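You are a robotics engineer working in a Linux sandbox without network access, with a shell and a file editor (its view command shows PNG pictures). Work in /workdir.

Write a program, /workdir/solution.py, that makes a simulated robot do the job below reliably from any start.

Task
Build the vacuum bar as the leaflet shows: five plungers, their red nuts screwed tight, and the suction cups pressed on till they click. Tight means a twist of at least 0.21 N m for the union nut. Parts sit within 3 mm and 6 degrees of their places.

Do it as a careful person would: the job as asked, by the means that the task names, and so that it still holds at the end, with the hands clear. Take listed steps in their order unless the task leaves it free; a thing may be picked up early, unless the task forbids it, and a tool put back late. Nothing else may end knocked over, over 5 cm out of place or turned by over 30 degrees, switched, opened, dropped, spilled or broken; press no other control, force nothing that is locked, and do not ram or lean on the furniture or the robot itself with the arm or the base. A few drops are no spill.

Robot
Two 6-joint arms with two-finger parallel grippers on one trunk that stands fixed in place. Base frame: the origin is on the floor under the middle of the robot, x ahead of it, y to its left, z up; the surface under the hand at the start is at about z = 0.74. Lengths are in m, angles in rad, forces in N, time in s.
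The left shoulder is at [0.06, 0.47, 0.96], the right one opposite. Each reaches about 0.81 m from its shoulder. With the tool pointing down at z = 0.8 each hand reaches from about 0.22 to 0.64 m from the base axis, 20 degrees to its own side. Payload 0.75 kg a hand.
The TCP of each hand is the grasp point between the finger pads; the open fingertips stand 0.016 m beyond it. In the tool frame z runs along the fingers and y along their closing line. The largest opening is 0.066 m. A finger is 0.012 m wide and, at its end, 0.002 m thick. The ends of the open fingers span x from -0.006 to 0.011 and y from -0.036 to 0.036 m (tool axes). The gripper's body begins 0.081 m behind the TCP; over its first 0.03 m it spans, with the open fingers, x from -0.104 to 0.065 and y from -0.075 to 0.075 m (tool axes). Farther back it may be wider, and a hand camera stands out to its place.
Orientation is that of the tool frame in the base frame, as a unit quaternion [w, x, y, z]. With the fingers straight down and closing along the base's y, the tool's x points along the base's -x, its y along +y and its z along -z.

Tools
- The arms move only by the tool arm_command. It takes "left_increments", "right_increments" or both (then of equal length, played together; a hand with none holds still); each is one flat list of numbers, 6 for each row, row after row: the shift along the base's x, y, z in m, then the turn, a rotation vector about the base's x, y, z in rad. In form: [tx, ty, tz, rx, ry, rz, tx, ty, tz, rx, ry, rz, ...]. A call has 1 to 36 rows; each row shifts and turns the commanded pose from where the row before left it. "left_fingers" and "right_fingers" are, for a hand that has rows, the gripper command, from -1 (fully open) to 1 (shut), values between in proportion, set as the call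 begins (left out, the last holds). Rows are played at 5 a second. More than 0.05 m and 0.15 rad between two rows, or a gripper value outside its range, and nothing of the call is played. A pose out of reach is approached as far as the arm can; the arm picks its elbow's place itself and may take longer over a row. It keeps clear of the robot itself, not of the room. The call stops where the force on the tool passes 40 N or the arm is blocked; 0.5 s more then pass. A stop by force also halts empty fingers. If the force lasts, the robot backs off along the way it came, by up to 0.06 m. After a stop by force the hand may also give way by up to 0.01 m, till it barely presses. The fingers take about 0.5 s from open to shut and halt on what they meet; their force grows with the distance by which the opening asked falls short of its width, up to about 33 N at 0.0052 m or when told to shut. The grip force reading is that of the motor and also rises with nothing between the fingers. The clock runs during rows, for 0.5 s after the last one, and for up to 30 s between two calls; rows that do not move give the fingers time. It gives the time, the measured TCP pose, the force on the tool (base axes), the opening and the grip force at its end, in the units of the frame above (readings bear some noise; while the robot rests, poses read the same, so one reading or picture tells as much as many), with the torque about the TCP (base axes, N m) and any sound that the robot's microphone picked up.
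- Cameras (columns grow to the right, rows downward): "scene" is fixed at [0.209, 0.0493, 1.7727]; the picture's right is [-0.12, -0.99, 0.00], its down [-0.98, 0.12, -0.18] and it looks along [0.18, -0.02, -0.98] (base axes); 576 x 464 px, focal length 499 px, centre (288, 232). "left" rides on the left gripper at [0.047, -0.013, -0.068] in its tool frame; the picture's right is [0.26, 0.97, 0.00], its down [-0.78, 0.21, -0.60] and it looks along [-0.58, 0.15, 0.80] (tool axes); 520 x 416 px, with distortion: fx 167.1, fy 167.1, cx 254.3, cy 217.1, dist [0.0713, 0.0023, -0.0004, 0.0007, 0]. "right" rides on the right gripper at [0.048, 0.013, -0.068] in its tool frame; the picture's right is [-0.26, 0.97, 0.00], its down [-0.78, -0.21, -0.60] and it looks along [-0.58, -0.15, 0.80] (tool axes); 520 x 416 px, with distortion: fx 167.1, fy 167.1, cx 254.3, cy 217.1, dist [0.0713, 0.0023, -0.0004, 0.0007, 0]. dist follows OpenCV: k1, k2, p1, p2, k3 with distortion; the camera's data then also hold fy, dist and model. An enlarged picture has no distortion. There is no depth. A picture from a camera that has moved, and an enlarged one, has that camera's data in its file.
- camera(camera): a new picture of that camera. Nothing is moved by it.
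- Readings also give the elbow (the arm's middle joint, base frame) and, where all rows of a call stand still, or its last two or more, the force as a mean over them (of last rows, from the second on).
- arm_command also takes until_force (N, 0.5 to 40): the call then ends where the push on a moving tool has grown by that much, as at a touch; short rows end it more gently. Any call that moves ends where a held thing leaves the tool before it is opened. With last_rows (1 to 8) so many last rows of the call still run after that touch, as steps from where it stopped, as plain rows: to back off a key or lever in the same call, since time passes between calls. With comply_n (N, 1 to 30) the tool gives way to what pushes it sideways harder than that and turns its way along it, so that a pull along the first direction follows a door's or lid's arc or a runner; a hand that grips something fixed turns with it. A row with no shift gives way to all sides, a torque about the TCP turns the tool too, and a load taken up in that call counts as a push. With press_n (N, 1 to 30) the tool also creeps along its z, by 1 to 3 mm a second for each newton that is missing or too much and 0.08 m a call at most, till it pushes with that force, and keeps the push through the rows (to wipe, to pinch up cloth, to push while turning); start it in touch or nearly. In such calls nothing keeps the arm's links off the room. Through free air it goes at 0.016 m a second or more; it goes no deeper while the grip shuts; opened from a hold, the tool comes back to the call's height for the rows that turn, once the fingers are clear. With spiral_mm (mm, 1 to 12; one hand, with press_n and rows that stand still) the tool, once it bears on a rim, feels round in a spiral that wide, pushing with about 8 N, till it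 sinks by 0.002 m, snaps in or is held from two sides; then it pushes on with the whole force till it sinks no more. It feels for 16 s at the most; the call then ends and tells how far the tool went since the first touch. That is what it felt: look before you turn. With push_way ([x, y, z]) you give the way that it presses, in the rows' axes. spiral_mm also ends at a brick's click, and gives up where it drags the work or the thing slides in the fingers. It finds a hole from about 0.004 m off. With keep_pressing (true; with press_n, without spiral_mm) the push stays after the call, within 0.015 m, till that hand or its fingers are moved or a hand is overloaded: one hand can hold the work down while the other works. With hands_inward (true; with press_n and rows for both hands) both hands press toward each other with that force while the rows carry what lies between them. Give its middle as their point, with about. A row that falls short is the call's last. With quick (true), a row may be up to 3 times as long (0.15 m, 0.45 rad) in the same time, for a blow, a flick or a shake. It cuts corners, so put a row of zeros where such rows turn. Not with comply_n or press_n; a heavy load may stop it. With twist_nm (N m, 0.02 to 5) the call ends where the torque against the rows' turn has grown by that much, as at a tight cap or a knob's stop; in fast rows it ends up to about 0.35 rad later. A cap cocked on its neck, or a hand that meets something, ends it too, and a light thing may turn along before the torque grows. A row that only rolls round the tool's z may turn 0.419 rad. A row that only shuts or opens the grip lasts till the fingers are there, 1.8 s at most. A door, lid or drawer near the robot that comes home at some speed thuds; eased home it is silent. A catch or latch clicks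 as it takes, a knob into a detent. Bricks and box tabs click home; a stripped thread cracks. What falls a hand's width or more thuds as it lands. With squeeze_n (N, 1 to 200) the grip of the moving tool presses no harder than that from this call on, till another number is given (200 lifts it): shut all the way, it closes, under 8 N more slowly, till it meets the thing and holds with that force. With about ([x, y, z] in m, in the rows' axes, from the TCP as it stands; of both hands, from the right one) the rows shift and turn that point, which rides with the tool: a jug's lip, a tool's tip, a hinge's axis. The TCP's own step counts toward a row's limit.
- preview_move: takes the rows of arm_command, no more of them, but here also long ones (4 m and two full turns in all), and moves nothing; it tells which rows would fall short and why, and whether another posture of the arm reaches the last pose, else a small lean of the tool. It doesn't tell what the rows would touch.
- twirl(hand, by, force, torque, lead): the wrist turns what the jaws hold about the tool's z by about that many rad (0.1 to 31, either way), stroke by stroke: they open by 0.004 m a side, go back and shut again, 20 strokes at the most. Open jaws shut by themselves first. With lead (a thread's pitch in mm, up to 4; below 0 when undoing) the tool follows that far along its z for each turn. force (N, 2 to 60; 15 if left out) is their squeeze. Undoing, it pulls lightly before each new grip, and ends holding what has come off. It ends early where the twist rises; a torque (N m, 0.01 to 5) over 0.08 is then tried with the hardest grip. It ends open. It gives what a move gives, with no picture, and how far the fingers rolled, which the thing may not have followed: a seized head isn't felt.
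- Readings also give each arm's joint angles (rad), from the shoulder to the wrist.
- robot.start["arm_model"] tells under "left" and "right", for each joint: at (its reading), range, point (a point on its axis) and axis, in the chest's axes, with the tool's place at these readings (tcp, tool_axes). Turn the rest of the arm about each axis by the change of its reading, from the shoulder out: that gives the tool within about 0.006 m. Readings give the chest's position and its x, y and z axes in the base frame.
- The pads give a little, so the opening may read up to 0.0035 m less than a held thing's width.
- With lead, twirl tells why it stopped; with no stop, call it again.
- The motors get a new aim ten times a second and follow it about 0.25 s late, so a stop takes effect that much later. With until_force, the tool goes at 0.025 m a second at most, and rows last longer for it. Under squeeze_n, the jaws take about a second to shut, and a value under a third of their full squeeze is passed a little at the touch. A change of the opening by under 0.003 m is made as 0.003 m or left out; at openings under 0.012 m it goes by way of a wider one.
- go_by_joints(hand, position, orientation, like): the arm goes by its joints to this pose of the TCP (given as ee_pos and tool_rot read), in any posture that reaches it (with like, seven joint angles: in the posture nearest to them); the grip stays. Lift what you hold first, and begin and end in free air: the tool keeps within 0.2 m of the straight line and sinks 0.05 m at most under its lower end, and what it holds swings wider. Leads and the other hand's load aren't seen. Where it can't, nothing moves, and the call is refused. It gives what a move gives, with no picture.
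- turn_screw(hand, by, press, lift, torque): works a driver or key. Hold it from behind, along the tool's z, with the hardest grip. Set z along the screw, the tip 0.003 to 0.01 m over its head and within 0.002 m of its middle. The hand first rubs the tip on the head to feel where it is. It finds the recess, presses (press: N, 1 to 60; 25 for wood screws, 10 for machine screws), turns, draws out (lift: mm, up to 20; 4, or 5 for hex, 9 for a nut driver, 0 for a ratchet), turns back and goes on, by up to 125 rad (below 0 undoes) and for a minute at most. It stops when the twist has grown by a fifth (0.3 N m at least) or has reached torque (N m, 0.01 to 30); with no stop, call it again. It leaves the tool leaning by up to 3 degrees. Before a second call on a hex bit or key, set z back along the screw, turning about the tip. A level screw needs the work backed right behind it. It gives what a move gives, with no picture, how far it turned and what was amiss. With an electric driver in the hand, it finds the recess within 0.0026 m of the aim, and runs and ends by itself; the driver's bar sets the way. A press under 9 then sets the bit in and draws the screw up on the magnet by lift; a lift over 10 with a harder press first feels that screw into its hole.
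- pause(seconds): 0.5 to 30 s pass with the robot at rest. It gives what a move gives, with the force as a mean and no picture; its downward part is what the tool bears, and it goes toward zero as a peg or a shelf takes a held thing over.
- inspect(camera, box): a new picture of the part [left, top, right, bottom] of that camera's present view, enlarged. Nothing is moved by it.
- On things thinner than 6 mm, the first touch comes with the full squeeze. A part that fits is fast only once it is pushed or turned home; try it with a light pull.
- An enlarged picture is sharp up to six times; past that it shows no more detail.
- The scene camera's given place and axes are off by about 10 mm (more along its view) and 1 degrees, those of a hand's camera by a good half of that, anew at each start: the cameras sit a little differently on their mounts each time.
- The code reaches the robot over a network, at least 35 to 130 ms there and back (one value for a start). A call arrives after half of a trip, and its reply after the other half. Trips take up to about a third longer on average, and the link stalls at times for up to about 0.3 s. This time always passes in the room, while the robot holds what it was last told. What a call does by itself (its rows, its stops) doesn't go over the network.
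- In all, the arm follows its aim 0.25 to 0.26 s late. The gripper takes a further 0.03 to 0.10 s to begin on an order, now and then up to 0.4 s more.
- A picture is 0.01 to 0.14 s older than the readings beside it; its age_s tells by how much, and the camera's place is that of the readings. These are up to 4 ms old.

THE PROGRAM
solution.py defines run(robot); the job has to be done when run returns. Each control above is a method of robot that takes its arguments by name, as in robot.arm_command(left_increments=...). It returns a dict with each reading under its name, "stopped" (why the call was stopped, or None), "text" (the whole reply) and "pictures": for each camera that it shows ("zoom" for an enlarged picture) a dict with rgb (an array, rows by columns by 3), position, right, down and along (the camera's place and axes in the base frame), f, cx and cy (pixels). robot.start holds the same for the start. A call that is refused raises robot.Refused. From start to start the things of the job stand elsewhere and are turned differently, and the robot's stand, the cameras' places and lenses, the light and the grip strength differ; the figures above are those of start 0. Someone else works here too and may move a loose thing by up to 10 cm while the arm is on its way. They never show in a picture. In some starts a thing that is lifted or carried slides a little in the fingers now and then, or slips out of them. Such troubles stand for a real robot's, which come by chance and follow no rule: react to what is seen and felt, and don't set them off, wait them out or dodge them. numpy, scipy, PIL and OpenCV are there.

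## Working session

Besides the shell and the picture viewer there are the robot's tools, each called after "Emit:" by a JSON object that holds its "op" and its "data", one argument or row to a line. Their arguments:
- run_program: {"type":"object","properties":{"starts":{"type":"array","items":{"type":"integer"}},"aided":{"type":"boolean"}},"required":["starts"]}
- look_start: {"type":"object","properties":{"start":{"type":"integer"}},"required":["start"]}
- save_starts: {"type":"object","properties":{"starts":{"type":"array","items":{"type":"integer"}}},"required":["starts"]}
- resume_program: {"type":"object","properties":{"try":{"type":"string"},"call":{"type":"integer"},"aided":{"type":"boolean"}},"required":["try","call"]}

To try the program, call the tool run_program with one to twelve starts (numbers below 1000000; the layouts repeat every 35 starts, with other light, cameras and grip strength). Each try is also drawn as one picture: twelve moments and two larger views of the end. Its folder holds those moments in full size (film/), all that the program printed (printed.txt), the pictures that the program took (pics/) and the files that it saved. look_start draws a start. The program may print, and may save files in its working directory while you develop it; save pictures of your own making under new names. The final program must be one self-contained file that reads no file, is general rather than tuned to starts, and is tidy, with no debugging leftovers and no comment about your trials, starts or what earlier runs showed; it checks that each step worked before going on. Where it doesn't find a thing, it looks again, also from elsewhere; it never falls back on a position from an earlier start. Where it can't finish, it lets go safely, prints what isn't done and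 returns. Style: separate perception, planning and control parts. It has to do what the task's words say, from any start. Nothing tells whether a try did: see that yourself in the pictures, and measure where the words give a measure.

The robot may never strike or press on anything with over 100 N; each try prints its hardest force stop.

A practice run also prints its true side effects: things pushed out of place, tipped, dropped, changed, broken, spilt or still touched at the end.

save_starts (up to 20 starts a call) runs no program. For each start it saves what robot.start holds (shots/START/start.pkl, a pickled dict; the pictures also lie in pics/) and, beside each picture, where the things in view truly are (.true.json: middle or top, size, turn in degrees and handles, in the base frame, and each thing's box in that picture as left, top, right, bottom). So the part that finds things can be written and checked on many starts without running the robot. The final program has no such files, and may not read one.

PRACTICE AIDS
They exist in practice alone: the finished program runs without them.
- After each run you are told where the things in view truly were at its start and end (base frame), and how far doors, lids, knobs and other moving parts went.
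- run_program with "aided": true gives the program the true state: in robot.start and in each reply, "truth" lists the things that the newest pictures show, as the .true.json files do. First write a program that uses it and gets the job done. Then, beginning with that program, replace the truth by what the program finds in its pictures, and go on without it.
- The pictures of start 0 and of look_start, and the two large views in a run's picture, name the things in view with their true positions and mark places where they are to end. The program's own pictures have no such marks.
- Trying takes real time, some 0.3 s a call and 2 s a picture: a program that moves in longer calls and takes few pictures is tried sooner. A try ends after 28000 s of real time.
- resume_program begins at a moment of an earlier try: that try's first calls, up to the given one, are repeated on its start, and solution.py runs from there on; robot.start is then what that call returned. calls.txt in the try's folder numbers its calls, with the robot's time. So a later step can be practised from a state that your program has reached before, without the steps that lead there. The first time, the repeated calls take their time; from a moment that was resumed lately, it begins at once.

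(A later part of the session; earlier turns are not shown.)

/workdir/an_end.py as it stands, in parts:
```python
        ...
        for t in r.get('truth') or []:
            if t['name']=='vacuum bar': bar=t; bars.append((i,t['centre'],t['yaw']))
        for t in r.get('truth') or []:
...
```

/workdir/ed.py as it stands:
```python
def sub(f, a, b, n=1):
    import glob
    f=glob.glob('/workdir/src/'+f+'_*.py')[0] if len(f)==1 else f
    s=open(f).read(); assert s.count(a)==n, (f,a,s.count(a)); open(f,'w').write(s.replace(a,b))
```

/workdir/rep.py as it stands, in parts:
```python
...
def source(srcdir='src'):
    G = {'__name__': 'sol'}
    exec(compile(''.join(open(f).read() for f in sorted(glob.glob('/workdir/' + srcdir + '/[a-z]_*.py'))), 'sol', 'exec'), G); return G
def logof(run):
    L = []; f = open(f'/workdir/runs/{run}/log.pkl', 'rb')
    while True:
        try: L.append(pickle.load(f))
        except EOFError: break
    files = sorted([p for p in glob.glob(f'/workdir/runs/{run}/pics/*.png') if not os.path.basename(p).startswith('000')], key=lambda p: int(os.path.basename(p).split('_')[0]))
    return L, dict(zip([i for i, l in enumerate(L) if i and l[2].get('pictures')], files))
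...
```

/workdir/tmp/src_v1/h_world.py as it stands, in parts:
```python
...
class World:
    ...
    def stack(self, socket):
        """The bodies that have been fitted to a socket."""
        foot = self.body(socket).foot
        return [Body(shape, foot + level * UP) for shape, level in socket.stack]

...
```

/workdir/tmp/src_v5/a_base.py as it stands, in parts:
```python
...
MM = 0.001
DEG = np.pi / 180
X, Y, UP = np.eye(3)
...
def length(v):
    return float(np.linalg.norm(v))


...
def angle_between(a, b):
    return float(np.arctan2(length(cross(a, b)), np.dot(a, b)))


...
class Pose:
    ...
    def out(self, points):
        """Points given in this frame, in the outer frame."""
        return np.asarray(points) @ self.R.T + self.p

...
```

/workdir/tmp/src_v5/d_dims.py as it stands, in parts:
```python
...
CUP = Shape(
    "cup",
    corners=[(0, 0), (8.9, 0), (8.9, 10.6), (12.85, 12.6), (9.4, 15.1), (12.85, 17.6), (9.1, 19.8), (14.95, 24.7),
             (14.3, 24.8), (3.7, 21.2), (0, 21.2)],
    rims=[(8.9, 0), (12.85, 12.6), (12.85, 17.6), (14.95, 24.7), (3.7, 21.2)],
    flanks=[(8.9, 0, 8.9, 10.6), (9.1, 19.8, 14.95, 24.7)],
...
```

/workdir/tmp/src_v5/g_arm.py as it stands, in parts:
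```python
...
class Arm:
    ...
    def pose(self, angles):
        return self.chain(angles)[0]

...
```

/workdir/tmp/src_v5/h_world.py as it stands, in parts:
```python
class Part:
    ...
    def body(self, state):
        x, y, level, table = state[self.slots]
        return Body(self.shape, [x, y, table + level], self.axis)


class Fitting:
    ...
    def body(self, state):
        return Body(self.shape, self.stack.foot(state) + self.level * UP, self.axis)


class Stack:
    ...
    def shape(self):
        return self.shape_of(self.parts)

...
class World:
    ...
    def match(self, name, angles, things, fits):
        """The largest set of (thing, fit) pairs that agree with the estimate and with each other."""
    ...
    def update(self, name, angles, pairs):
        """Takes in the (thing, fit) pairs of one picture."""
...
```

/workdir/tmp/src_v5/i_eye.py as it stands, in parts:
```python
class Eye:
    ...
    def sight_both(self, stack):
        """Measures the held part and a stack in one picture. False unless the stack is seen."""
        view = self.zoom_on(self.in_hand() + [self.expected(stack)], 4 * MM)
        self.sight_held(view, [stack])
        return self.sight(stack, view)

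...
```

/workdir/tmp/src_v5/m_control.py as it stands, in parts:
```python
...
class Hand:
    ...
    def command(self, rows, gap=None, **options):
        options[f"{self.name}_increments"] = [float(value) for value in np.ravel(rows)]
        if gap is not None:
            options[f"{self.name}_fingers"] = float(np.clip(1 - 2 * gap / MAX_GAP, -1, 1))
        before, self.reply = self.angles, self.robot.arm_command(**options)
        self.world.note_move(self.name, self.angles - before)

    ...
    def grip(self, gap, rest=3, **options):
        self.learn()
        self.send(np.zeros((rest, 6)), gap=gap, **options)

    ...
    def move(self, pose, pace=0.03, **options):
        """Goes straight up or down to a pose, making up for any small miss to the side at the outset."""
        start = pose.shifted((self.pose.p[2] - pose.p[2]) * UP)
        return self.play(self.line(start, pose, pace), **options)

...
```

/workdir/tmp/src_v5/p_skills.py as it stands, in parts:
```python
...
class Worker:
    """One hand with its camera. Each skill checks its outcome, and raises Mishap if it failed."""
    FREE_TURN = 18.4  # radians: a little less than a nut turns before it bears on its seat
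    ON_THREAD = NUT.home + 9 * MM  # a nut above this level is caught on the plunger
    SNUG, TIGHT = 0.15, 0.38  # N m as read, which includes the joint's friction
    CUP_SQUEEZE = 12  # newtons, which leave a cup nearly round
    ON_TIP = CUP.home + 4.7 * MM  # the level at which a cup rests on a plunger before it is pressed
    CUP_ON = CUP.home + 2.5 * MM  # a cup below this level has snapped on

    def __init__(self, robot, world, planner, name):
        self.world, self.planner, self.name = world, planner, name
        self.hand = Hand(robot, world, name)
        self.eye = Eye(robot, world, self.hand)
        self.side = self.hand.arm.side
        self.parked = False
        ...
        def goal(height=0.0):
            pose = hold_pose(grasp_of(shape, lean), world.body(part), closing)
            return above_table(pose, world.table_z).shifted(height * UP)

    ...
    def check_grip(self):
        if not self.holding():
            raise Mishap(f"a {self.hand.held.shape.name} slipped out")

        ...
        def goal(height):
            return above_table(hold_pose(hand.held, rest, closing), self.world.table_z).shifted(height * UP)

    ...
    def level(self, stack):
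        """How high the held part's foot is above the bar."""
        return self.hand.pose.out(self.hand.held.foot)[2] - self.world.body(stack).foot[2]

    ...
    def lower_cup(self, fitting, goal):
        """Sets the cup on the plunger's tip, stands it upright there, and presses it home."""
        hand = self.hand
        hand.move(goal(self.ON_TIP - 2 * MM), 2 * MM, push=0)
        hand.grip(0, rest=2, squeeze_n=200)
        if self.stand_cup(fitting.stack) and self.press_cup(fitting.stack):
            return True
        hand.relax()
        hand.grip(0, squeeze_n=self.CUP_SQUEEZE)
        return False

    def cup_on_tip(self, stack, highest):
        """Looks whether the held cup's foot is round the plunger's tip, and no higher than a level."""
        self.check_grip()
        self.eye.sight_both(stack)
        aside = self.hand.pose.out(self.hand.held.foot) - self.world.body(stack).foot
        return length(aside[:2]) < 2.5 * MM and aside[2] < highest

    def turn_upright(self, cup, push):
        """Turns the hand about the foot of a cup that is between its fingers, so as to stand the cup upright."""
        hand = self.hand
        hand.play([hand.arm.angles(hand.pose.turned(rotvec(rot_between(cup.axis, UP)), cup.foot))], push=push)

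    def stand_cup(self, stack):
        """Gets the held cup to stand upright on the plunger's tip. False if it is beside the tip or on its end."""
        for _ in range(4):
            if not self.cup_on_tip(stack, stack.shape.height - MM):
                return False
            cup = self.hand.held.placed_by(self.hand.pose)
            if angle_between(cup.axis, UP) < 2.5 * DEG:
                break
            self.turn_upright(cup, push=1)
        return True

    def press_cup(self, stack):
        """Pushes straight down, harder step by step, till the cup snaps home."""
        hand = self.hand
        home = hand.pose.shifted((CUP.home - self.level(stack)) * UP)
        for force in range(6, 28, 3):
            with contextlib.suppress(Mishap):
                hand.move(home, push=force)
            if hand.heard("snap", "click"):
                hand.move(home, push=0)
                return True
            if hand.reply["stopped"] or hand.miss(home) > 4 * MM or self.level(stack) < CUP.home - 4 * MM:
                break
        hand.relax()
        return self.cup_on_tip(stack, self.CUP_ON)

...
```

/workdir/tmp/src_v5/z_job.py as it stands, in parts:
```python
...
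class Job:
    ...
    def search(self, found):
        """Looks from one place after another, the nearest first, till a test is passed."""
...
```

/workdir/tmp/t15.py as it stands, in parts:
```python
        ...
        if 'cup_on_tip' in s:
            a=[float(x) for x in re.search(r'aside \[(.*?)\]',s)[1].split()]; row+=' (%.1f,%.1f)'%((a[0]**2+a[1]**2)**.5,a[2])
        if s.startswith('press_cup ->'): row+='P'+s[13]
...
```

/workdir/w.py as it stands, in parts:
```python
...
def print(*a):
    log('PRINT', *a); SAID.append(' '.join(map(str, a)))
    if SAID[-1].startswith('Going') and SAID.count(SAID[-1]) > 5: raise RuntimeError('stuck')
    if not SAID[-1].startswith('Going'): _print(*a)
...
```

```bash
cd /workdir && cat > tmp/e7.py <<'E'
from ed import sub
sub('p','''    ON_TIP = CUP.home + 4.7 * MM''','''    ON_TIP = CUP.home + 6.3 * MM''')
sub('p','''        hand.move(goal(self.ON_TIP - 2 * MM), 2 * MM, push=0)
        hand.grip(0, rest=2, squeeze_n=200)
''','''        hand.move(goal(self.ON_TIP - 1.5 * MM), 2 * MM, push=0)
        hand.move(goal(self.ON_TIP), rest=1, push=3, gap=0, squeeze_n=200)
''')
sub('p','''    def cup_on_tip(self, stack, highest):
        """Looks whether the held cup's foot is round the plunger's tip, and no higher than a level."""
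        self.check_grip()
        self.eye.sight_both(stack)
        aside = self.hand.pose.out(self.hand.held.foot) - self.world.body(stack).foot
        return length(aside[:2]) < 2.5 * MM and aside[2] < highest
''','''    def cup_on_tip(self, stack):
        """Looks whether the held cup's foot is round the plunger's tip, or else right over it."""
        self.check_grip()
        self.eye.sight_both(stack)
        aside = self.hand.pose.out(self.hand.held.foot) - self.world.body(stack).foot
        return length(aside[:2]) < (2.5 if aside[2] < stack.shape.height - MM else 1.1) * MM
''')
sub('p','''            if not self.cup_on_tip(stack, stack.shape.height - MM):''','''            if not self.cup_on_tip(stack):''')
sub('p','''            if angle_between(cup.axis, UP) < 2.5 * DEG:
                break
            self.turn_upright(cup, push=1)''','''            if angle_between(cup.axis, UP) < 3 * DEG:
                break
            self.turn_upright(cup, push=4)''')
sub('p','''        return self.cup_on_tip(stack, self.CUP_ON)''','''        return self.cup_on_tip(stack) and self.level(stack) < self.CUP_ON''')
E
./py tmp/e7.py; cat > lg <<'E'
#!/bin/sh
# lg run from to [width]
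awk -F'[][]' -v a=$2 -v b=$3 '$2>=a && $2<=b' /workdir/runs/$1/out.txt | sed 's/  */ /g' | cut -c1-${4:-150}
E
chmod +x lg; ./lg 019_start15 1031 1045 | grep -v "sight Stack"; echo; ./lg 019_start12 405 425; echo; ./lg 019_start15 590 603
```

```text
[1031] . r t1368 n2 p [448.1 90.8 871.2] e [-0.3 1.2 -1.5] az 145 F [1.5 1.2 -5.3] T -0.07 gap 26.3 
[1032] r.sight_held(.,(Stack(3,2))) -> False pinch [0.6 -0.2 -3.0] axis [43.1 1.3] sq 0.00 tilt [0.3 0.0] 0.37/0.76
[1033] . r t1372 n2 p [446.9 91.4 865.8] e [-0.7 2.0 2.1] az 145 F [0.3 0.8 3.0] T -0.10 gap 26.0 
[1034] r.sight_held(.,(Stack(3,2))) -> False pinch [0.6 -0.2 -3.0] axis [43.1 1.3] sq 0.00 tilt [-0.4 -0.3] 0.37/0.74
[1034] line_up -> True 
[1034] r.lower_cup(Fit(cup,3,51.5),.)
[1035] . r t1377 n10 p [451.1 89.2 857.8] e [0.3 -2.5 3.6] az 145 F [-0.9 -0.7 4.8] T 0.10 gap 26.0 
[1036] . r t1378 n2 p [451.2 89.5 858.1] az 145 F [-1.3 -2.2 5.0] T 0.15 gap 25.7 squeeze_n=200
[1036] r.stand_cup(Stack(3,2))
[1037] r.sight_held(.,(Stack(3,2))) -> False pinch [0.6 -0.2 -3.0] axis [43.1 1.3] sq 0.00 tilt [-0.4 -0.4] 0.42/0.75
[1037] r.cup_on_tip(Stack(3,2),0.0587) -> True aside [2.1 -0.8 57.7]
[1037] stand_cup -> True 
[1037] r.press_cup(Stack(3,2))
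[1038] . r t1382 n1 p [451.3 89.4 856.8] e [0.0 -0.3 5.3] az 145 F [1.5 1.8 11.4] T 0.02 gap 25.7 
[1039] . r t1382 n1 p [451.5 89.1 856.2] e [-0.1 -0.7 4.6] az 145 F [5.4 8.8 15.1] T 0.00 gap 25.5 
[1040] . r t1383 n1 p [451.0 87.1 854.1] e [-2.0 -1.4 2.5] az 144 F [1.0 0.5 16.1] T -0.14 gap 25.5 
[1041] . r t1384 n1 p [447.2 86.3 848.7] e [-4.8 1.3 -2.9] az 145 F [2.3 3.4 16.9] T 0.04 gap 25.2 
[1042] . r t1385 n2 p [447.8 85.5 850.0] e [-0.3 -1.0 1.3] az 145 F [-5.5 -7.6 -1.4] T 0.04 gap 25.0 
[1043] r.sight_held(.,(Stack(3,2))) -> True pinch [-4.2 0.1 -6.3] axis [27.2 -1.4] sq 0.00 tilt [-6.1 -13.4] 0.68/0.75
[1043] r.cup_on_tip(Stack(3,2),0.054) -> False aside [0.5 0.1 56.0]
[1043] press_cup -> False 
[1044] . r t1388 n1 p [447.9 85.8 851.1] e [0.3 -0.3 1.2] az 145 F [-4.4 -7.0 -0.7] T -0.02 gap 25.0 
[1045] . r t1390 n3 p [447.5 86.0 852.4] az 146 F [-6.1 -8.4 -0.3] T 0.08 gap 25.2 squeeze_n=12
[1045] lower_cup -> False 
[1045] PRINT Going on after: a cup wouldn't go on
[1045] l.get_clear()
[1045] r.get_clear()

[405] . l t582 n2 p [477.1 51.7 806.5] e [1.0 0.5 0.8] az 106 F [6.8 -10.2 -3.2] T 0.32 gap 29.0 
[406] . l t582 n2 p [479.1 52.5 804.9] e [0.4 2.3 -1.5] az 99 F [10.3 -12.4 -1.4] T 0.02 gap 29.0 
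[407] . l t583 n2 p [481.2 51.1 805.4] e [1.9 1.1 0.5] az 91 F [12.4 -13.9 -4.0] T 0.06 gap 27.9 
[408] . l t584 n2 p [482.5 50.6 805.5] e [0.7 1.4 0.0] az 84 F [10.1 -12.1 -2.8] T 0.20 gap 27.9 
[409] . l t585 n2 p [484.3 50.1 805.1] e [0.9 2.0 -0.4] az 77 F [10.7 -13.9 -3.8] T 0.21 gap 27.9 
[410] . l t586 n2 p [487.0 46.8 805.7] e [3.4 1.0 0.6] az 69 F [13.3 -15.0 -5.0] T -0.03 gap 25.3 
[411] . l t587 n2 p [488.0 44.9 805.3] e [1.5 1.2 -0.4] az 61 F [10.9 -13.3 -6.0] T 0.13 gap 24.6 
[412] . l t588 n2 p [487.5 38.2 809.3] e [4.0 -2.7 4.0] az 53 F [2.2 -3.8 -0.7] T 0.05 gap 2.6 
[413] . l t589 n2 p [485.4 33.4 812.1] e [2.2 -2.1 2.8] az 44 F [-7.2 6.4 0.8] T -0.02 gap 0.0 
[414] . l t590 n2 p [482.8 30.6 813.1] e [1.2 -0.7 0.9] az 36 F [-6.2 5.7 1.9] T -0.03 gap 0.0 
[415] . l t592 n2 p [480.0 28.4 813.6] e [1.2 -0.6 0.6] az 27 F [-1.7 1.1 -0.5] T -0.04 gap 0.0 stopped in row 2 (left hand): the held thing left the 
[415] PRINT Going on after: the left arm stopped: stopped in row 2 (left hand): the held thing left the tool; the commanded pose is now the measured o
[415] l.get_clear()
[416] . l t592 n1 p [478.9 28.3 813.5] e [-0.7 -0.8 -0.1] az 27 F [3.2 -3.7 -0.4] T 0.01 gap 0.0 
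[417] . l t594 n3 p [479.3 28.8 813.4] az 27 F [-2.6 3.1 -0.9] T 0.02 gap 18.0 squeeze_n=200
[418] . l t596 n7 p [478.2 29.0 895.1] e [-0.9 -0.7 -1.1] az 27 F [1.5 -1.5 -5.2] T -0.02 gap 18.0 
[418] r.get_clear()
[418] .recover() -> None 
[418] CHECKPOINT t 596 [1, 1, 2, 2, 1]
[421] l.scan() -> None nncncccc bar [468.9 -15.1 90.8] True off [1.7 0.2 0.9 -3.7 2.4 -0.5] tz 739.0
[421] .strokes(Fit(nut,3,11.8)) -> (left,Body(nut,[0.8 0.0 18.5],[-0.0 -0.0 -57.3]),[3.665, -2.094]) 
[421] l.tighten(Fit(nut,3,11.8),Body(nut,[0.8 0.0 18.5],[-0.0 -0.0 -57.3]),[3.665, -2.094])
[422] . l t604 n31 p [470.9 53.8 820.4] e [1.2 1.8 2.6] az -150 F [1.1 -1.0 2.8] T 0.04 gap 42.9 
[423] l.sight_top(Stack(3,2),0.021) -> True Fit(nut,3,12.0) tilt 0.0 0.61/1.00 0.60/0.53 0.61/1.00 bar [468.9 -15.0 90.8]
[424] . l t606 n3 p [469.1 54.7 803.8] e [-0.6 1.0 -2.1] az -150 F [4.3 -4.1 1.3] T 0.05 gap 42.9 
[425] . l t607 n3 p [469.0 54.5 803.9] az -150 F [4.2 -3.7 3.6] T -0.02 gap 29.0 squeeze_n=200
[425] l.stroke(Fit(nut,3,12.0),5.76,True)

[590] . l t751 n1 p [455.5 159.4 807.9] az -37 F [4.8 -4.0 1.8] T 0.10 gap 27.8 
[591] . l t751 n1 p [455.6 159.4 807.3] az -55 F [1.9 -3.0 2.9] T 0.09 gap 27.8 
[592] . l t752 n1 p [455.9 159.3 807.0] az -72 F [3.7 -3.4 1.0] T 0.05 gap 27.8 
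[593] . l t753 n1 p [456.1 158.5 807.5] az -89 F [4.3 -3.5 2.6] T 0.04 gap 27.8 
[594] . l t754 n1 p [455.4 157.7 807.4] az -106 F [-0.5 0.4 0.4] T 0.02 gap 27.8 
[595] . l t754 n1 p [455.4 157.6 807.4] az -110 F [-3.0 1.2 -0.2] T 0.12 gap 27.8 
[595] stroke -> False 
[596] . l t755 n1 p [455.4 157.6 807.4] e [0.0 -0.0 -0.0] az -110 F [-2.2 2.0 0.4] T -0.02 gap 27.8 
[597] . l t757 n3 p [455.8 158.2 807.4] az -109 F [0.8 -0.2 -0.5] T 0.03 gap 43.9 
[598] l.sight_top(Stack(4,2),0.021) -> True Fit(nut,4,12.6) tilt 0.0 0.64/1.00 0.66/0.53 0.64/1.00 bar [449.1 18.4 88.2]
[599] . l t761 n15 p [454.9 155.1 807.9] az -141 F [2.0 -2.0 -1.5] T 0.04 gap 43.9 
[600] l.sight_top(Stack(4,2),0.021) -> True Fit(nut,4,12.9) tilt 0.0 0.62/1.00 0.65/0.53 0.62/1.00 bar [449.1 18.6 88.2]
[600] PRINT Going on after: a nut doesn't go down its thread
[600] l.get_clear()
[601] . l t764 n7 p [455.2 154.2 898.2] e [0.8 -0.2 4.1] az -141 F [1.3 -1.0 -3.2] T -0.00 gap 43.9 
[601] r.get_clear()
[601] .recover() -> None 
[601] CHECKPOINT t 764 [1, 2, 2, 1, 2]
[603] l.scan() -> None cnncccc bar [452.2 18.5 89.4] True off [0.6 0.0 0.0 -1.8 0.8 -2.8] tz 739.5
[603] .strokes(Fit(nut,4,12.9)) -> (left,Body(nut,[0.8 0.0 18.5],[-0.0 -0.0 -57.3]),[3.84, -1.92]) 
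[603] l.tighten(Fit(nut,4,12.9),Body(nut,[0.8 0.0 18.5],[-0.0 -0.0 -57.3]),[3.84, -1.92])
```

```bash
cd /workdir && grep -c -i "crack" runs/019_start*/out.txt | tr '\n' ' '; cat > an_nut4.py <<'E'
# per nut: each stroke's true rotation, level, T/gap profile
from rep import *
import re
def strokes(run):
  L,_=logof(run); lines=open(f'runs/{run}/out.txt').read().split('\n'); cur=None; R=[]
  def truth_at(js,p):
    for j in js:
        if j>=len(L): continue
        T=(L[j][2].get('truth') or []) if L[j][2].get('pictures') else []
        n=[t for t in T if t['name']=='union nut' and np.hypot(*(np.array(t['centre'][:2])-p[:2]))<.03 and t['centre'][2]>.79]
        if n: return n[0]
  for l in lines:
    m=re.match(r'\[(\d+)\]\s+(.*)',l)
    if not m: continue
    i,s=int(m[1]),m[2]
    if '.strokes(' in s: lean=round(-float(re.search(r'\],\[(\S+)',s)[1]))
    if re.match(r'[lr]\.stroke\(',s): cur=dict(i=i,hand=s[0],nut=int(re.search(r'nut,(\d)',s)[1]),lean=lean,rows=[],level=float(re.search(r'nut,\d,([\d.]+)',s)[1]))
    elif cur is not None and s.startswith('. '):
        p=np.array([float(x) for x in re.search(r'p \[(.*?)\]',s)[1].split()])/1000
        cur['rows'].append((float(re.search(r'T (\S+)',s)[1]),float(re.search(r'gap (\S+)',s)[1]),float(re.search(r'az (\S+)',s)[1]),p,'stopped' in s))
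    elif cur is not None and (s.startswith('stroke ->') or 'PRINT' in s):
        cur.update(a=truth_at(range(cur['i'],cur['i']-9,-1),cur['rows'][0][3]),b=truth_at(range(i,i+9),cur['rows'][0][3]),tight='True' in s); R.append(cur); cur=None
  return R
if __name__=='__main__':
  for c in strokes(sys.argv[1]):
    if c['nut']==int(sys.argv[2]):
        a,b=c['a'],c['b']; az=np.unwrap(np.radians([r[2] for r in c['rows']]))
        print(c['i'],c['hand'],c['lean'],'L',c['level'],'true',a and b and ((a['yaw']-b['yaw'])%360,b['centre'][2],b['tilt']),' '.join('%d:%.1f%s'%(r[0]*100,r[1]-20,'!'*r[4]) for r in c['rows']),c['tight'])
E
echo; ./py an_nut4.py 019_start15 4; ./py an_nut4.py 019_start12 3
```

```text
runs/019_start10/out.txt:0 runs/019_start11/out.txt:0 runs/019_start12/out.txt:0 runs/019_start13/out.txt:0 runs/019_start14/out.txt:0 runs/019_start15/out.txt:0 runs/019_start16/out.txt:0 runs/019_start2/out.txt:0 runs/019_start5/out.txt:0 runs/019_start6/out.txt:0 runs/019_start7/out.txt:0 runs/019_start8/out.txt:0 
465 l 0 L 16.8 true (330.0, 0.811, 0) -1:9.1 5:9.1 False
474 l 0 L 16.2 true (335.0, 0.811, 0) -1:8.6 -1:7.8 False
485 l 0 L 16.1 true (327.0, 0.811, 0) -2:8.1 2:8.1 False
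494 l 0 L 16.5 true (325.0, 0.811, 0) -4:8.1 -2:8.1 0:8.1 6:8.1 6:8.1 6:8.1 -2:8.1 1:8.1 2:8.1 -1:8.1 6:8.1 2:8.1 -1:8.1 1:8.1 2:8.1 3:8.1 -2:8.1 4:8.1 False
519 l 0 L 16.5 true (322.0, 0.811, 0) -3:8.9 -3:8.9 0:8.1 0:8.1 7:8.1 -4:8.1 2:8.1 5:8.1 5:8.1 0:8.1 -4:8.1 -2:8.1 4:8.1 5:8.1 -4:7.8 4:7.8 -3:7.8 4:7.8 8:7.8 5:7.8 0:7.8 False
547 l 0 L 15.7 true (324.0, 0.81, 0) -5:8.3 8:8.1 1:8.1 4:8.1 2:8.1 8:8.1 10:8.1 3:8.1 7:8.1 3:8.1 4:8.1 8:8.1 5:8.1 5:8.1 7:8.1 9:8.1 4:8.1 2:8.1 4:8.1 4:8.1 3:8.1 False
574 l 0 L 14.4 true (324.0, 0.809, 0) -6:8.1 6:8.1 1:7.8 -1:7.8 1:7.8 -1:7.8 2:7.8 6:7.8 -2:7.8 9:7.8 8:7.8 8:7.8 5:7.8 7:7.8 4:7.8 10:7.8 9:7.8 5:7.8 4:7.8 2:7.8 12:7.8 False
607 l 0 L 12.7 true (325.0, 0.807, 0) -4:8.1 -3:7.8 False
615 l 0 L 11.5 true (98.0, 0.807, 0) -2:8.3 -61:6.8! False
625 l 0 L 11.0 true (0.0, 0.807, 0) -12:8.1 21:9.4 True
332 l 15 L 16.4 true (154.0, 0.811, 0) -3:8.6 8:7.9 False
341 l 15 L 15.8 true (159.0, 0.81, 0) -2:9.0 6:9.0 False
349 l 15 L 15.1 true (161.0, 0.81, 0) 2:7.9 -3:7.9 False
360 l 15 L 14.4 true (158.0, 0.809, 0) -7:9.0 -6:9.0 False
368 l 15 L 13.7 true (162.0, 0.808, 0) -3:8.6 1:8.6 False
376 l 15 L 13.1 true (151.0, 0.808, 0) -12:8.8 11:7.9 False
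384 l 15 L 12.5 true (155.0, 0.807, 0) -2:9.3 -9:9.3 -8:9.3 -7:9.3 -5:9.3 -2:9.3 -4:9.3 -2:9.3 5:9.3 12:9.3 False
401 l 15 L 11.8 true (10.0, 0.807, 0) -5:8.6 32:8.6 40:8.8 32:9.0 2:9.0 6:7.9 20:7.9 21:7.9 -3:5.3 13:4.6 5:-17.4 -2:-20.0 -3:-20.0 -4:-20.0! False
425 l 0 L 12.0 true (2.0, 0.807, 0) -5:9.0 31:7.9 54:7.9 True
```

```bash
cd /workdir && cat > tmp/t16.py <<'E'
from an_nut4 import *
import collections
rises=[]
for run in sorted(os.listdir('runs')):
    if not run.startswith(sys.argv[1]): continue
    S=strokes(run); by=collections.defaultdict(list)
    for c in S: by[c['nut']].append(c)
    for n,cs in by.items():
        tot=sum((c['a']['yaw']-c['b']['yaw']+10)%360-10 for c in cs if c['a'] and c['b'])
        for c in cs:
            g=np.array([r[1] for r in c['rows']]); az=np.degrees(np.unwrap(np.radians([r[2] for r in c['rows']])))
            if len(g)>2 and c['a'] and c['b']:
                lost=(az[0]-az[-1]-(c['a']['yaw']-c['b']['yaw'])+180)%360-180
                rise=(g-np.minimum.accumulate(g)).max()
                if not c['tight']: rises.append((round(rise,1),int(lost),c['lean']>0))
        c=cs[-1]
        if c['lean'] or abs(tot-1100)>25: print(run[9:],n,c['lean'],'tot',tot,'lost %d'%lost,' '.join('%d:%.1f%s'%(r[0]*100,r[1]-20,'!'*r[4]) for r in c['rows'][-7:]))
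print(sorted(r for r in rises if r[0]>0.15 or r[1]>12),len(rises))
E
./py tmp/t16.py 019
```

```text
10 1 20 tot 1122.0 lost 4 4:8.0 3:8.0 7:8.0 23:8.0 28:8.0 49:8.2 43:8.8
10 0 15 tot 1121.0 lost 6 -10:8.0 40:8.1 48:8.1 59:8.4
10 2 0 tot 1134.0 lost 8 7:7.9 6:7.9 3:7.9 10:7.9 13:7.9 40:7.9 47:7.9
11 0 0 tot 1132.0 lost 16 4:9.1 5:9.1 8:9.1 -6:8.1 32:8.1 42:7.8 46:8.1
11 2 0 tot 1383.0 lost 3 6:7.8 4:7.8 15:7.8 21:7.8 30:7.8 33:7.8 44:7.8
11 3 0 tot 1154.0 lost 8 4:8.1 3:8.1 6:8.1 11:8.1 30:8.1 44:8.1 42:8.1
11 1 15 tot 1104.0 lost 14 -1:8.1 8:8.1 14:8.1 24:8.1 46:8.1 50:8.1 37:8.6
12 2 20 tot 1104.0 lost 0 -6:7.9 -7:7.9 1:7.9 8:7.9 17:7.9 42:8.2 50:8.4
13 0 33 tot 1116.0 lost 13 11:8.1 4:8.1 -6:8.1 16:8.1 21:8.1 28:8.4 6:9.2
13 3 0 tot 1155.0 lost 14 9:9.2 15:9.2 20:8.1 24:8.1 25:8.1 38:8.1 40:8.1
13 1 20 tot 1248.0 lost 10 2:8.1 11:8.1 25:8.1 28:8.4 17:9.2
14 0 5 tot 1276.0 lost 4 1:8.0 7:8.0 19:8.0 37:8.0 46:8.0 54:8.3 50:8.8
14 3 0 tot 1156.0 lost 5 5:8.0 4:8.0 8:8.0 7:8.0 13:8.0 43:8.0 52:8.0
14 1 0 tot 1162.0 lost 7 7:8.0 -1:8.0 9:8.0 27:8.0 36:8.0 39:8.0 50:8.0
15 2 20 tot 1102.0 lost 12 -9:8.1 6:8.1 12:8.1 26:8.1 40:8.1 42:8.3 22:9.1
15 1 0 tot 1770.0 lost 14 4:8.9 5:8.9 -1:8.1 23:8.1 33:8.1 34:8.1 48:8.1
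15 4 0 tot 2710.0 lost 5 -12:8.1 21:9.4
16 1 20 tot 1105.0 lost 6 -2:8.3 14:8.3 21:8.2 31:8.3 42:8.5 28:9.1
16 2 20 tot 1138.0 lost 24 0:9.0 14:8.6 17:8.1 31:8.1 39:8.1 53:8.2 39:8.8
16 3 0 tot 1156.0 lost 5 5:7.9 5:7.9 1:7.9 -1:7.9 12:7.9 43:7.9 47:7.9
2 3 20 tot 1115.0 lost 21 -1:8.8 -6:8.2 28:8.2 38:8.2 46:8.2 36:8.8
2 2 15 tot 1225.0 lost 8 -9:7.9 4:7.9 8:7.9 17:7.9 37:7.9 45:8.2 36:8.5
2 4 20 tot 1196.0 lost 18 -3:8.5 13:7.9 27:7.9 33:7.9 39:8.2 27:8.8
2 1 0 tot 1155.0 lost 4 1:7.9 16:7.9 24:7.9 30:7.9 31:7.9 38:7.9 48:7.9
2 0 0 tot 1161.0 lost 28 28:8.8 40:9.1 30:9.1 20:9.1 13:9.1 49:8.2 54:8.2
5 0 20 tot 1105.0 lost 8 -10:7.9 -6:7.9 2:7.9 24:7.9 36:7.9 49:8.2 39:8.8
5 4 0 tot 1161.0 lost 23 16:9.1 9:9.1 24:9.4 23:8.8 11:8.5 47:8.2 59:7.9
5 3 0 tot 1157.0 lost 6 4:7.9 5:7.9 6:7.9 10:7.9 30:7.9 38:7.9 51:7.9
5 1 20 tot 1143.0 lost 19 -3:8.8 5:8.8 -2:8.2 17:7.9 26:7.9 33:8.2 41:8.8
6 1 10 tot 1245.0 lost 19 2:9.2 5:9.2 0:8.4 15:8.3 24:8.3 37:8.6 25:9.0
7 0 0 tot 1159.0 lost 9 4:8.0 1:8.0 9:8.0 27:8.0 28:8.0 37:8.0 39:8.0
7 1 0 tot 1428.0 lost 10 -3:8.0 7:8.0 2:8.0 12:8.0 28:8.0 42:8.0 40:8.1
7 3 0 tot 1157.0 lost 4 5:8.0 14:8.0 10:8.0 16:8.0 12:8.0 37:8.4 44:8.7
8 2 24 tot 1117.0 lost 20 -4:9.0 5:8.1 43:8.1 38:8.3 36:9.0
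8 1 15 tot 1104.0 lost 3 1:8.3 8:8.1 11:8.1 24:8.1 37:8.3 43:8.3 48:8.8
[(np.float64(0.3), 0, True), (np.float64(0.3), 13, True), (np.float64(0.4), 88, True)] 23
```

```bash
cd /workdir && cat > tmp/t17.py <<'E'
from an_nut4 import *
import collections
for run in sorted(os.listdir('runs')):
    if not run.startswith(sys.argv[1]): continue
    S=strokes(run); L,_=logof(run)
    bars=[(i,np.array(t['centre'][:2])*1000) for i,(n,k,r) in enumerate(L) if r.get('pictures') for t in r.get('truth') or [] if t['name']=='vacuum bar']
    at=lambda i: min(bars,key=lambda b:abs(b[0]-i))[1]
    acc=collections.defaultdict(lambda:[0,np.zeros(2)])
    for c in S:
        if c['a'] and c['b']:
            k=('T' if c['lean'] else 'U')+('f' if len(c['rows'])<3 else 's'); acc[k][0]+=1; acc[k][1]+=np.subtract(c['b']['centre'],c['a']['centre'])[:2]*1000
    print(run[9:],'before',at(S[0]['i'])-bars[0][1],'nuts',at(S[-1]['i']+12)-at(S[0]['i']),'cups',bars[-1][1]-at(S[-1]['i']+12),{k:(v[0],v[1].round().astype(int).tolist()) for k,v in sorted(acc.items())})
E
./py tmp/t17.py 019;  ./lg 019_start14 262 292 | grep -v "sight_top"
```

```text
10 before [0. 0.] nuts [-23.  10.] cups [0. 0.] {'Tf': (15, [-10, 2]), 'Ts': (3, [-2, 0]), 'Uf': (9, [-21, 5]), 'Us': (3, [-3, 2])}
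11 before [0. 0.] nuts [-17.   4.] cups [0. 0.] {'Tf': (7, [0, 0]), 'Ts': (1, [0, 0]), 'Uf': (12, [-19, 3]), 'Us': (5, [-5, 1])}
12 before [0. 0.] nuts [-29.   2.] cups [0. 0.] {'Tf': (14, [-4, 1]), 'Ts': (3, [-9, 4]), 'Uf': (9, [-18, -1]), 'Us': (4, [-13, -2])}
13 before [0. 0.] nuts [-15.  -1.] cups [0. 0.] {'Tf': (17, [-11, -3]), 'Ts': (5, [-3, 1]), 'Uf': (9, [-7, 2]), 'Us': (3, [-4, 0])}
14 before [-1.  0.] nuts [-30.   7.] cups [0. 0.] {'Tf': (6, [-5, 0]), 'Ts': (2, [-10, 2]), 'Uf': (12, [-22, 6]), 'Us': (4, [-7, 1])}
15 before [0. 0.] nuts [-15.   1.] cups [0. 0.] {'Tf': (7, [-1, 2]), 'Ts': (1, [0, 0]), 'Uf': (15, [-10, 0]), 'Us': (9, [-15, -1])}
16 before [0. 0.] nuts [-16.   1.] cups [0. 0.] {'Tf': (14, [-5, -1]), 'Ts': (4, [-2, 0]), 'Uf': (9, [-17, 2]), 'Us': (3, [-2, 0])}
2 before [0. 0.] nuts [-21.  -6.] cups [1. 0.] {'Tf': (30, [-10, -1]), 'Ts': (6, [-1, 0]), 'Uf': (6, [-16, -4]), 'Us': (2, [-5, -1])}
5 before [0. 1.] nuts [-16.   8.] cups [-2. -3.] {'Tf': (15, [-5, 1]), 'Ts': (3, [0, 1]), 'Uf': (9, [-13, 3]), 'Us': (3, [-5, 3])}
6 before [0. 1.] nuts [-20.   5.] cups [0. 0.] {'Tf': (6, [-2, 0]), 'Ts': (2, [-6, 2]), 'Uf': (12, [-19, 3]), 'Us': (4, [-2, 0])}
7 before [0. 0.] nuts [-20.   3.] cups [0. 0.] {'Uf': (15, [-22, 1]), 'Us': (6, [-10, 1])}
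8 before [0. 0.] nuts [-15.   4.] cups [1. 0.] {'Tf': (15, [-1, 0]), 'Ts': (3, [-3, 0]), 'Uf': (9, [-17, 3]), 'Us': (3, [-3, 0])}
[262] . l t362 n2 p [496.9 86.5 806.8] e [-1.0 -0.5 -1.2] az 37 F [-1.8 1.3 -6.6] T 0.00 gap 29.0 
[263] . l t363 n2 p [496.6 86.7 807.6] e [-0.2 -0.3 0.9] az 29 F [-12.3 10.4 -1.1] T 0.06 gap 29.0 
[264] . l t364 n2 p [496.5 86.3 808.0] e [0.3 -0.6 0.3] az 21 F [-11.9 9.6 0.9] T -0.00 gap 29.0 
[265] . l t365 n2 p [496.6 86.3 807.8] e [0.3 -0.2 -0.2] az 13 F [-12.1 9.2 1.2] T 0.01 gap 29.0 
[266] . l t366 n2 p [496.7 87.1 807.2] e [-0.2 0.3 -0.5] az 5 F [-12.8 10.5 1.5] T 0.01 gap 29.0 
[267] . l t367 n2 p [496.7 86.4 807.6] e [0.6 -0.8 0.4] az -3 F [-11.1 9.1 0.9] T 0.02 gap 29.0 
[268] . l t368 n2 p [496.3 86.5 807.1] e [-0.2 -0.5 -0.5] az -11 F [-12.4 10.4 -1.0] T -0.01 gap 29.0 
[269] . l t369 n2 p [496.3 86.3 807.0] e [0.4 -0.4 -0.2] az -19 F [-13.5 11.0 0.7] T -0.01 gap 29.0 
[270] . l t370 n1 p [496.8 86.9 807.3] e [0.1 0.6 0.4] az -25 F [-13.3 10.3 1.2] T 0.01 gap 29.0 
[270] stroke -> False 
[271] . l t370 n1 p [496.0 86.1 807.1] e [-0.1 -1.2 -0.3] az -25 F [-7.9 6.2 -4.0] T -0.08 gap 29.0 
[272] . l t373 n3 p [496.9 87.4 807.3] az -25 F [2.6 -0.9 -0.9] T 0.03 gap 43.0 
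[274] . l t378 n23 p [496.9 87.4 806.7] e [-0.3 0.0 -0.7] az 135 F [-11.3 10.7 0.5] T 0.00 gap 43.0 
[276] . l t380 n3 p [497.3 87.7 806.8] az 135 F [-2.7 2.3 4.8] T -0.00 gap 28.0 squeeze_n=200
[276] l.stroke(Fit(nut,0,12.0),2.967,False)
[277] . l t381 n1 p [497.4 87.6 807.0] e [0.1 -0.0 0.3] az 135 F [11.8 -10.3 3.5] T 0.01 gap 28.0 
[278] . l t382 n2 p [497.0 87.2 807.0] e [-0.2 -0.6 -0.1] az 127 F [13.4 -12.5 -1.6] T 0.01 gap 28.0 
[279] . l t382 n2 p [497.0 87.5 806.6] e [-0.2 0.2 -0.4] az 119 F [10.3 -9.5 -5.2] T 0.00 gap 28.0 
[280] . l t384 n2 p [497.3 86.2 808.0] e [1.0 -0.7 1.4] az 111 F [13.9 -13.6 -3.3] T 0.01 gap 28.0 
[281] . l t384 n2 p [497.5 86.5 807.3] e [-0.1 0.4 -0.6] az 103 F [14.7 -12.2 -2.3] T -0.01 gap 28.0 
[282] . l t385 n2 p [496.9 86.4 806.7] e [-0.4 -0.3 -0.7] az 94 F [13.3 -11.2 -2.0] T 0.01 gap 28.0 
[283] . l t386 n2 p [497.2 86.7 807.5] e [0.1 0.5 0.8] az 86 F [8.2 -7.3 -3.5] T -0.01 gap 28.0 
[284] . l t387 n2 p [496.7 86.1 806.9] e [0.0 -0.7 -0.6] az 78 F [8.8 -9.1 -3.4] T 0.03 gap 28.0 
[285] . l t388 n2 p [495.9 86.2 806.8] e [-0.5 -0.4 -0.1] az 70 F [6.2 -5.3 -5.8] T 0.04 gap 28.0 
[286] . l t390 n2 p [494.2 86.5 806.7] e [-1.4 -0.9 -0.1] az 62 F [-0.1 -0.5 -0.8] T 0.01 gap 28.0 
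[287] . l t390 n2 p [494.1 87.0 807.3] e [-0.0 0.0 0.6] az 54 F [2.7 -3.9 -6.5] T 0.07 gap 28.0 
[288] . l t391 n2 p [492.6 87.1 808.1] e [-1.1 -1.2 0.8] az 47 F [-11.6 9.8 -6.3] T 0.19 gap 28.0 
[289] . l t392 n2 p [490.4 87.0 807.8] e [-1.2 -2.0 -0.3] az 40 F [-14.2 10.5 -4.0] T 0.37 gap 28.0 
[290] . l t393 n2 p [490.1 87.6 807.6] e [-0.0 -0.4 -0.2] az 35 F [-13.0 10.2 -0.1] T 0.46 gap 28.0 
[291] . l t394 n2 p [489.6 87.5 806.9] e [0.1 -1.3 -0.7] az 30 F [-12.4 8.9 0.2] T 0.54 gap 28.3 
[292] . l t395 n2 p [489.1 87.8 807.3] e [-0.0 -1.0 0.4] az 25 F [-12.6 8.5 1.2] T 0.50 gap 28.8 
[292] stroke -> True 
```

```bash
cd /workdir && cat > tmp/t18.py <<'E'
from an_nut4 import *
G=source('src')
for run,nut in (a.split(':') for a in sys.argv[1:]):
    L,_=logof(run)
    for c in strokes(run):
        if c['nut']!=int(nut) or c['lean']: continue
        h={'l':'left','r':'right'}[c['hand']]; i=c['i']
        P=[np.array(L[j][2][h+'_ee_pos'])*1000 for j in range(i-4,i+len(c['rows'])+4) if L[j][0]=='arm_command']
        n0=sum(L[j][0]=='arm_command' for j in range(i-4,i+1))-1
        print(i,h[0],'az0 %.0f'%c['rows'][0][2],'nut',(np.subtract(c['b']['centre'],c['a']['centre'])[:2]*1000).round(),' '.join(('|' if k==n0 else '')+'%.1f,%.1f'%tuple((p-P[n0])[:2]) for k,p in enumerate(P) if len(P)<10 or k<=n0+1 or k%3==0 or k>len(P)-4))
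E
./py tmp/t18.py 019_start15:4 019_start7:0 019_start7:2 019_start14:3
```

```text
465 l az0 -140 nut [-1.  0.] -0.7,-0.5 -0.8,-0.6 -0.5,-0.7 |0.0,0.0 0.0,0.0 0.0,-0.2 -0.2,-0.1 0.1,-0.6
474 l az0 -140 nut [0. 0.] 2.2,-1.7 0.0,0.0 |0.0,0.0 0.0,-0.1 1.3,-0.8 1.5,-0.9 1.4,-0.9
485 l az0 -140 nut [0. 0.] 0.2,0.8 -0.6,1.8 -0.5,0.6 |0.0,0.0 0.2,-0.1 1.6,-0.7 1.2,0.0 1.6,-0.3
494 l az0 -140 nut [0. 0.] 1.0,-0.8 -0.2,0.0 |0.0,0.0 0.1,-0.3 0.8,-1.0 0.7,-0.5 0.6,-0.1 1.3,0.1 0.4,0.4 0.3,0.4 0.4,0.4 0.8,0.7
519 l az0 -140 nut [-1.  0.] 2.4,-1.8 0.6,0.0 |0.0,0.0 -0.1,0.1 1.1,0.2 1.0,-0.4 1.0,0.1 1.3,-1.1 0.7,-1.0 -0.3,-0.7 -0.2,-0.6 -0.3,-0.6 0.2,-0.3
547 l az0 -140 nut [-2.  2.] 2.5,-3.7 0.1,-2.0 |0.0,0.0 0.0,0.1 1.1,1.2 0.1,0.0 -2.6,-2.3 -4.8,-3.8 -4.5,-3.0 -3.4,-0.7 -3.2,0.3 -3.2,0.3 -3.4,0.4
574 l az0 -141 nut [-2.  1.] -1.4,-0.2 -0.5,-0.8 |0.0,0.0 -0.1,0.1 1.0,0.1 -0.1,-0.1 -1.3,-1.1 -2.2,-2.0 -0.9,-1.7 -1.5,-0.6 -1.5,-0.1 -1.6,-0.1 -1.0,0.3
607 l az0 -140 nut [-1.  0.] -0.2,-1.3 -0.5,-0.5 |0.0,0.0 0.0,0.0 -1.3,-0.3 -1.3,-0.2 -1.1,-0.5
615 l az0 -140 nut [5. 0.] -0.1,-0.6 -0.2,-0.5 |0.0,0.0 0.0,0.1 -2.1,1.2 -2.4,1.1 -3.1,1.2
625 l az0 -139 nut [0. 0.] 1.4,-2.4 3.3,-1.5 0.5,0.3 |0.0,0.0 0.1,0.0 0.5,0.9 0.5,0.8 0.5,0.8
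207 r az0 -55 nut [-2. -1.] -2.6,-2.1 -0.3,0.9 -0.5,0.2 |0.0,0.0 -0.1,-0.1 -2.4,-0.4 -2.4,-0.4 -2.3,-1.0
218 r az0 -55 nut [-3.  0.] -0.3,0.2 -0.3,1.0 -0.6,0.6 |0.0,0.0 -0.8,0.0 -1.4,-0.2 -1.4,-0.3 -2.3,-0.1
227 r az0 -55 nut [-3. -1.] 2.6,0.9 2.2,0.2 |0.0,0.0 0.1,0.1 -1.7,-0.1 -1.7,-0.1 -1.2,-0.3
235 r az0 -55 nut [-5. -1.] 1.3,0.5 0.2,-0.4 |0.0,0.0 0.1,0.0 -1.0,1.3 -1.3,1.1 -1.4,0.6 -2.5,0.2 -2.4,0.2 -2.1,0.0
518 l az0 -150 nut [-1.  1.] 1.8,-1.4 1.1,0.9 0.1,0.0 |0.0,0.0 0.0,-0.1 -1.6,0.8 -1.6,0.8 -1.7,0.9
526 l az0 -150 nut [0. 0.] -0.9,0.7 -1.2,0.6 |0.0,0.0 0.0,0.0 -0.1,0.1 -0.1,0.1 -0.2,0.2
535 l az0 -151 nut [0. 0.] 0.4,-1.4 -0.4,-0.3 |0.0,0.0 0.1,-0.2 0.2,0.0 0.3,-0.1 0.2,0.0
544 l az0 -150 nut [-2.  2.] 0.9,-1.8 -0.5,-0.3 |0.0,0.0 0.0,0.0 1.6,0.4 0.7,-0.7 0.5,-0.7 0.5,-0.8 0.4,-0.8
324 l az0 -125 nut [-2.  1.] -0.4,-1.1 2.1,0.1 0.8,0.6 |0.0,0.0 -0.1,-0.1 -1.2,-0.5 -1.2,-0.4 -1.2,-0.4
332 l az0 -125 nut [-3. -1.] 1.2,-0.5 -0.4,-0.7 |0.0,0.0 0.0,0.0 -3.2,-0.8 -3.2,-0.7 -3.0,-0.5
340 l az0 -125 nut [-2.  1.] 0.1,-0.5 -0.3,-0.9 |0.0,0.0 0.1,0.0 -1.4,-0.5 -1.5,-0.5 -1.4,-0.5
348 l az0 -125 nut [-3.  0.] 0.4,-0.7 0.1,-0.8 |0.0,0.0 -0.1,0.0 0.8,0.6 0.3,-0.9 -0.2,-1.2 -0.2,-1.4 -0.2,-1.4
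```

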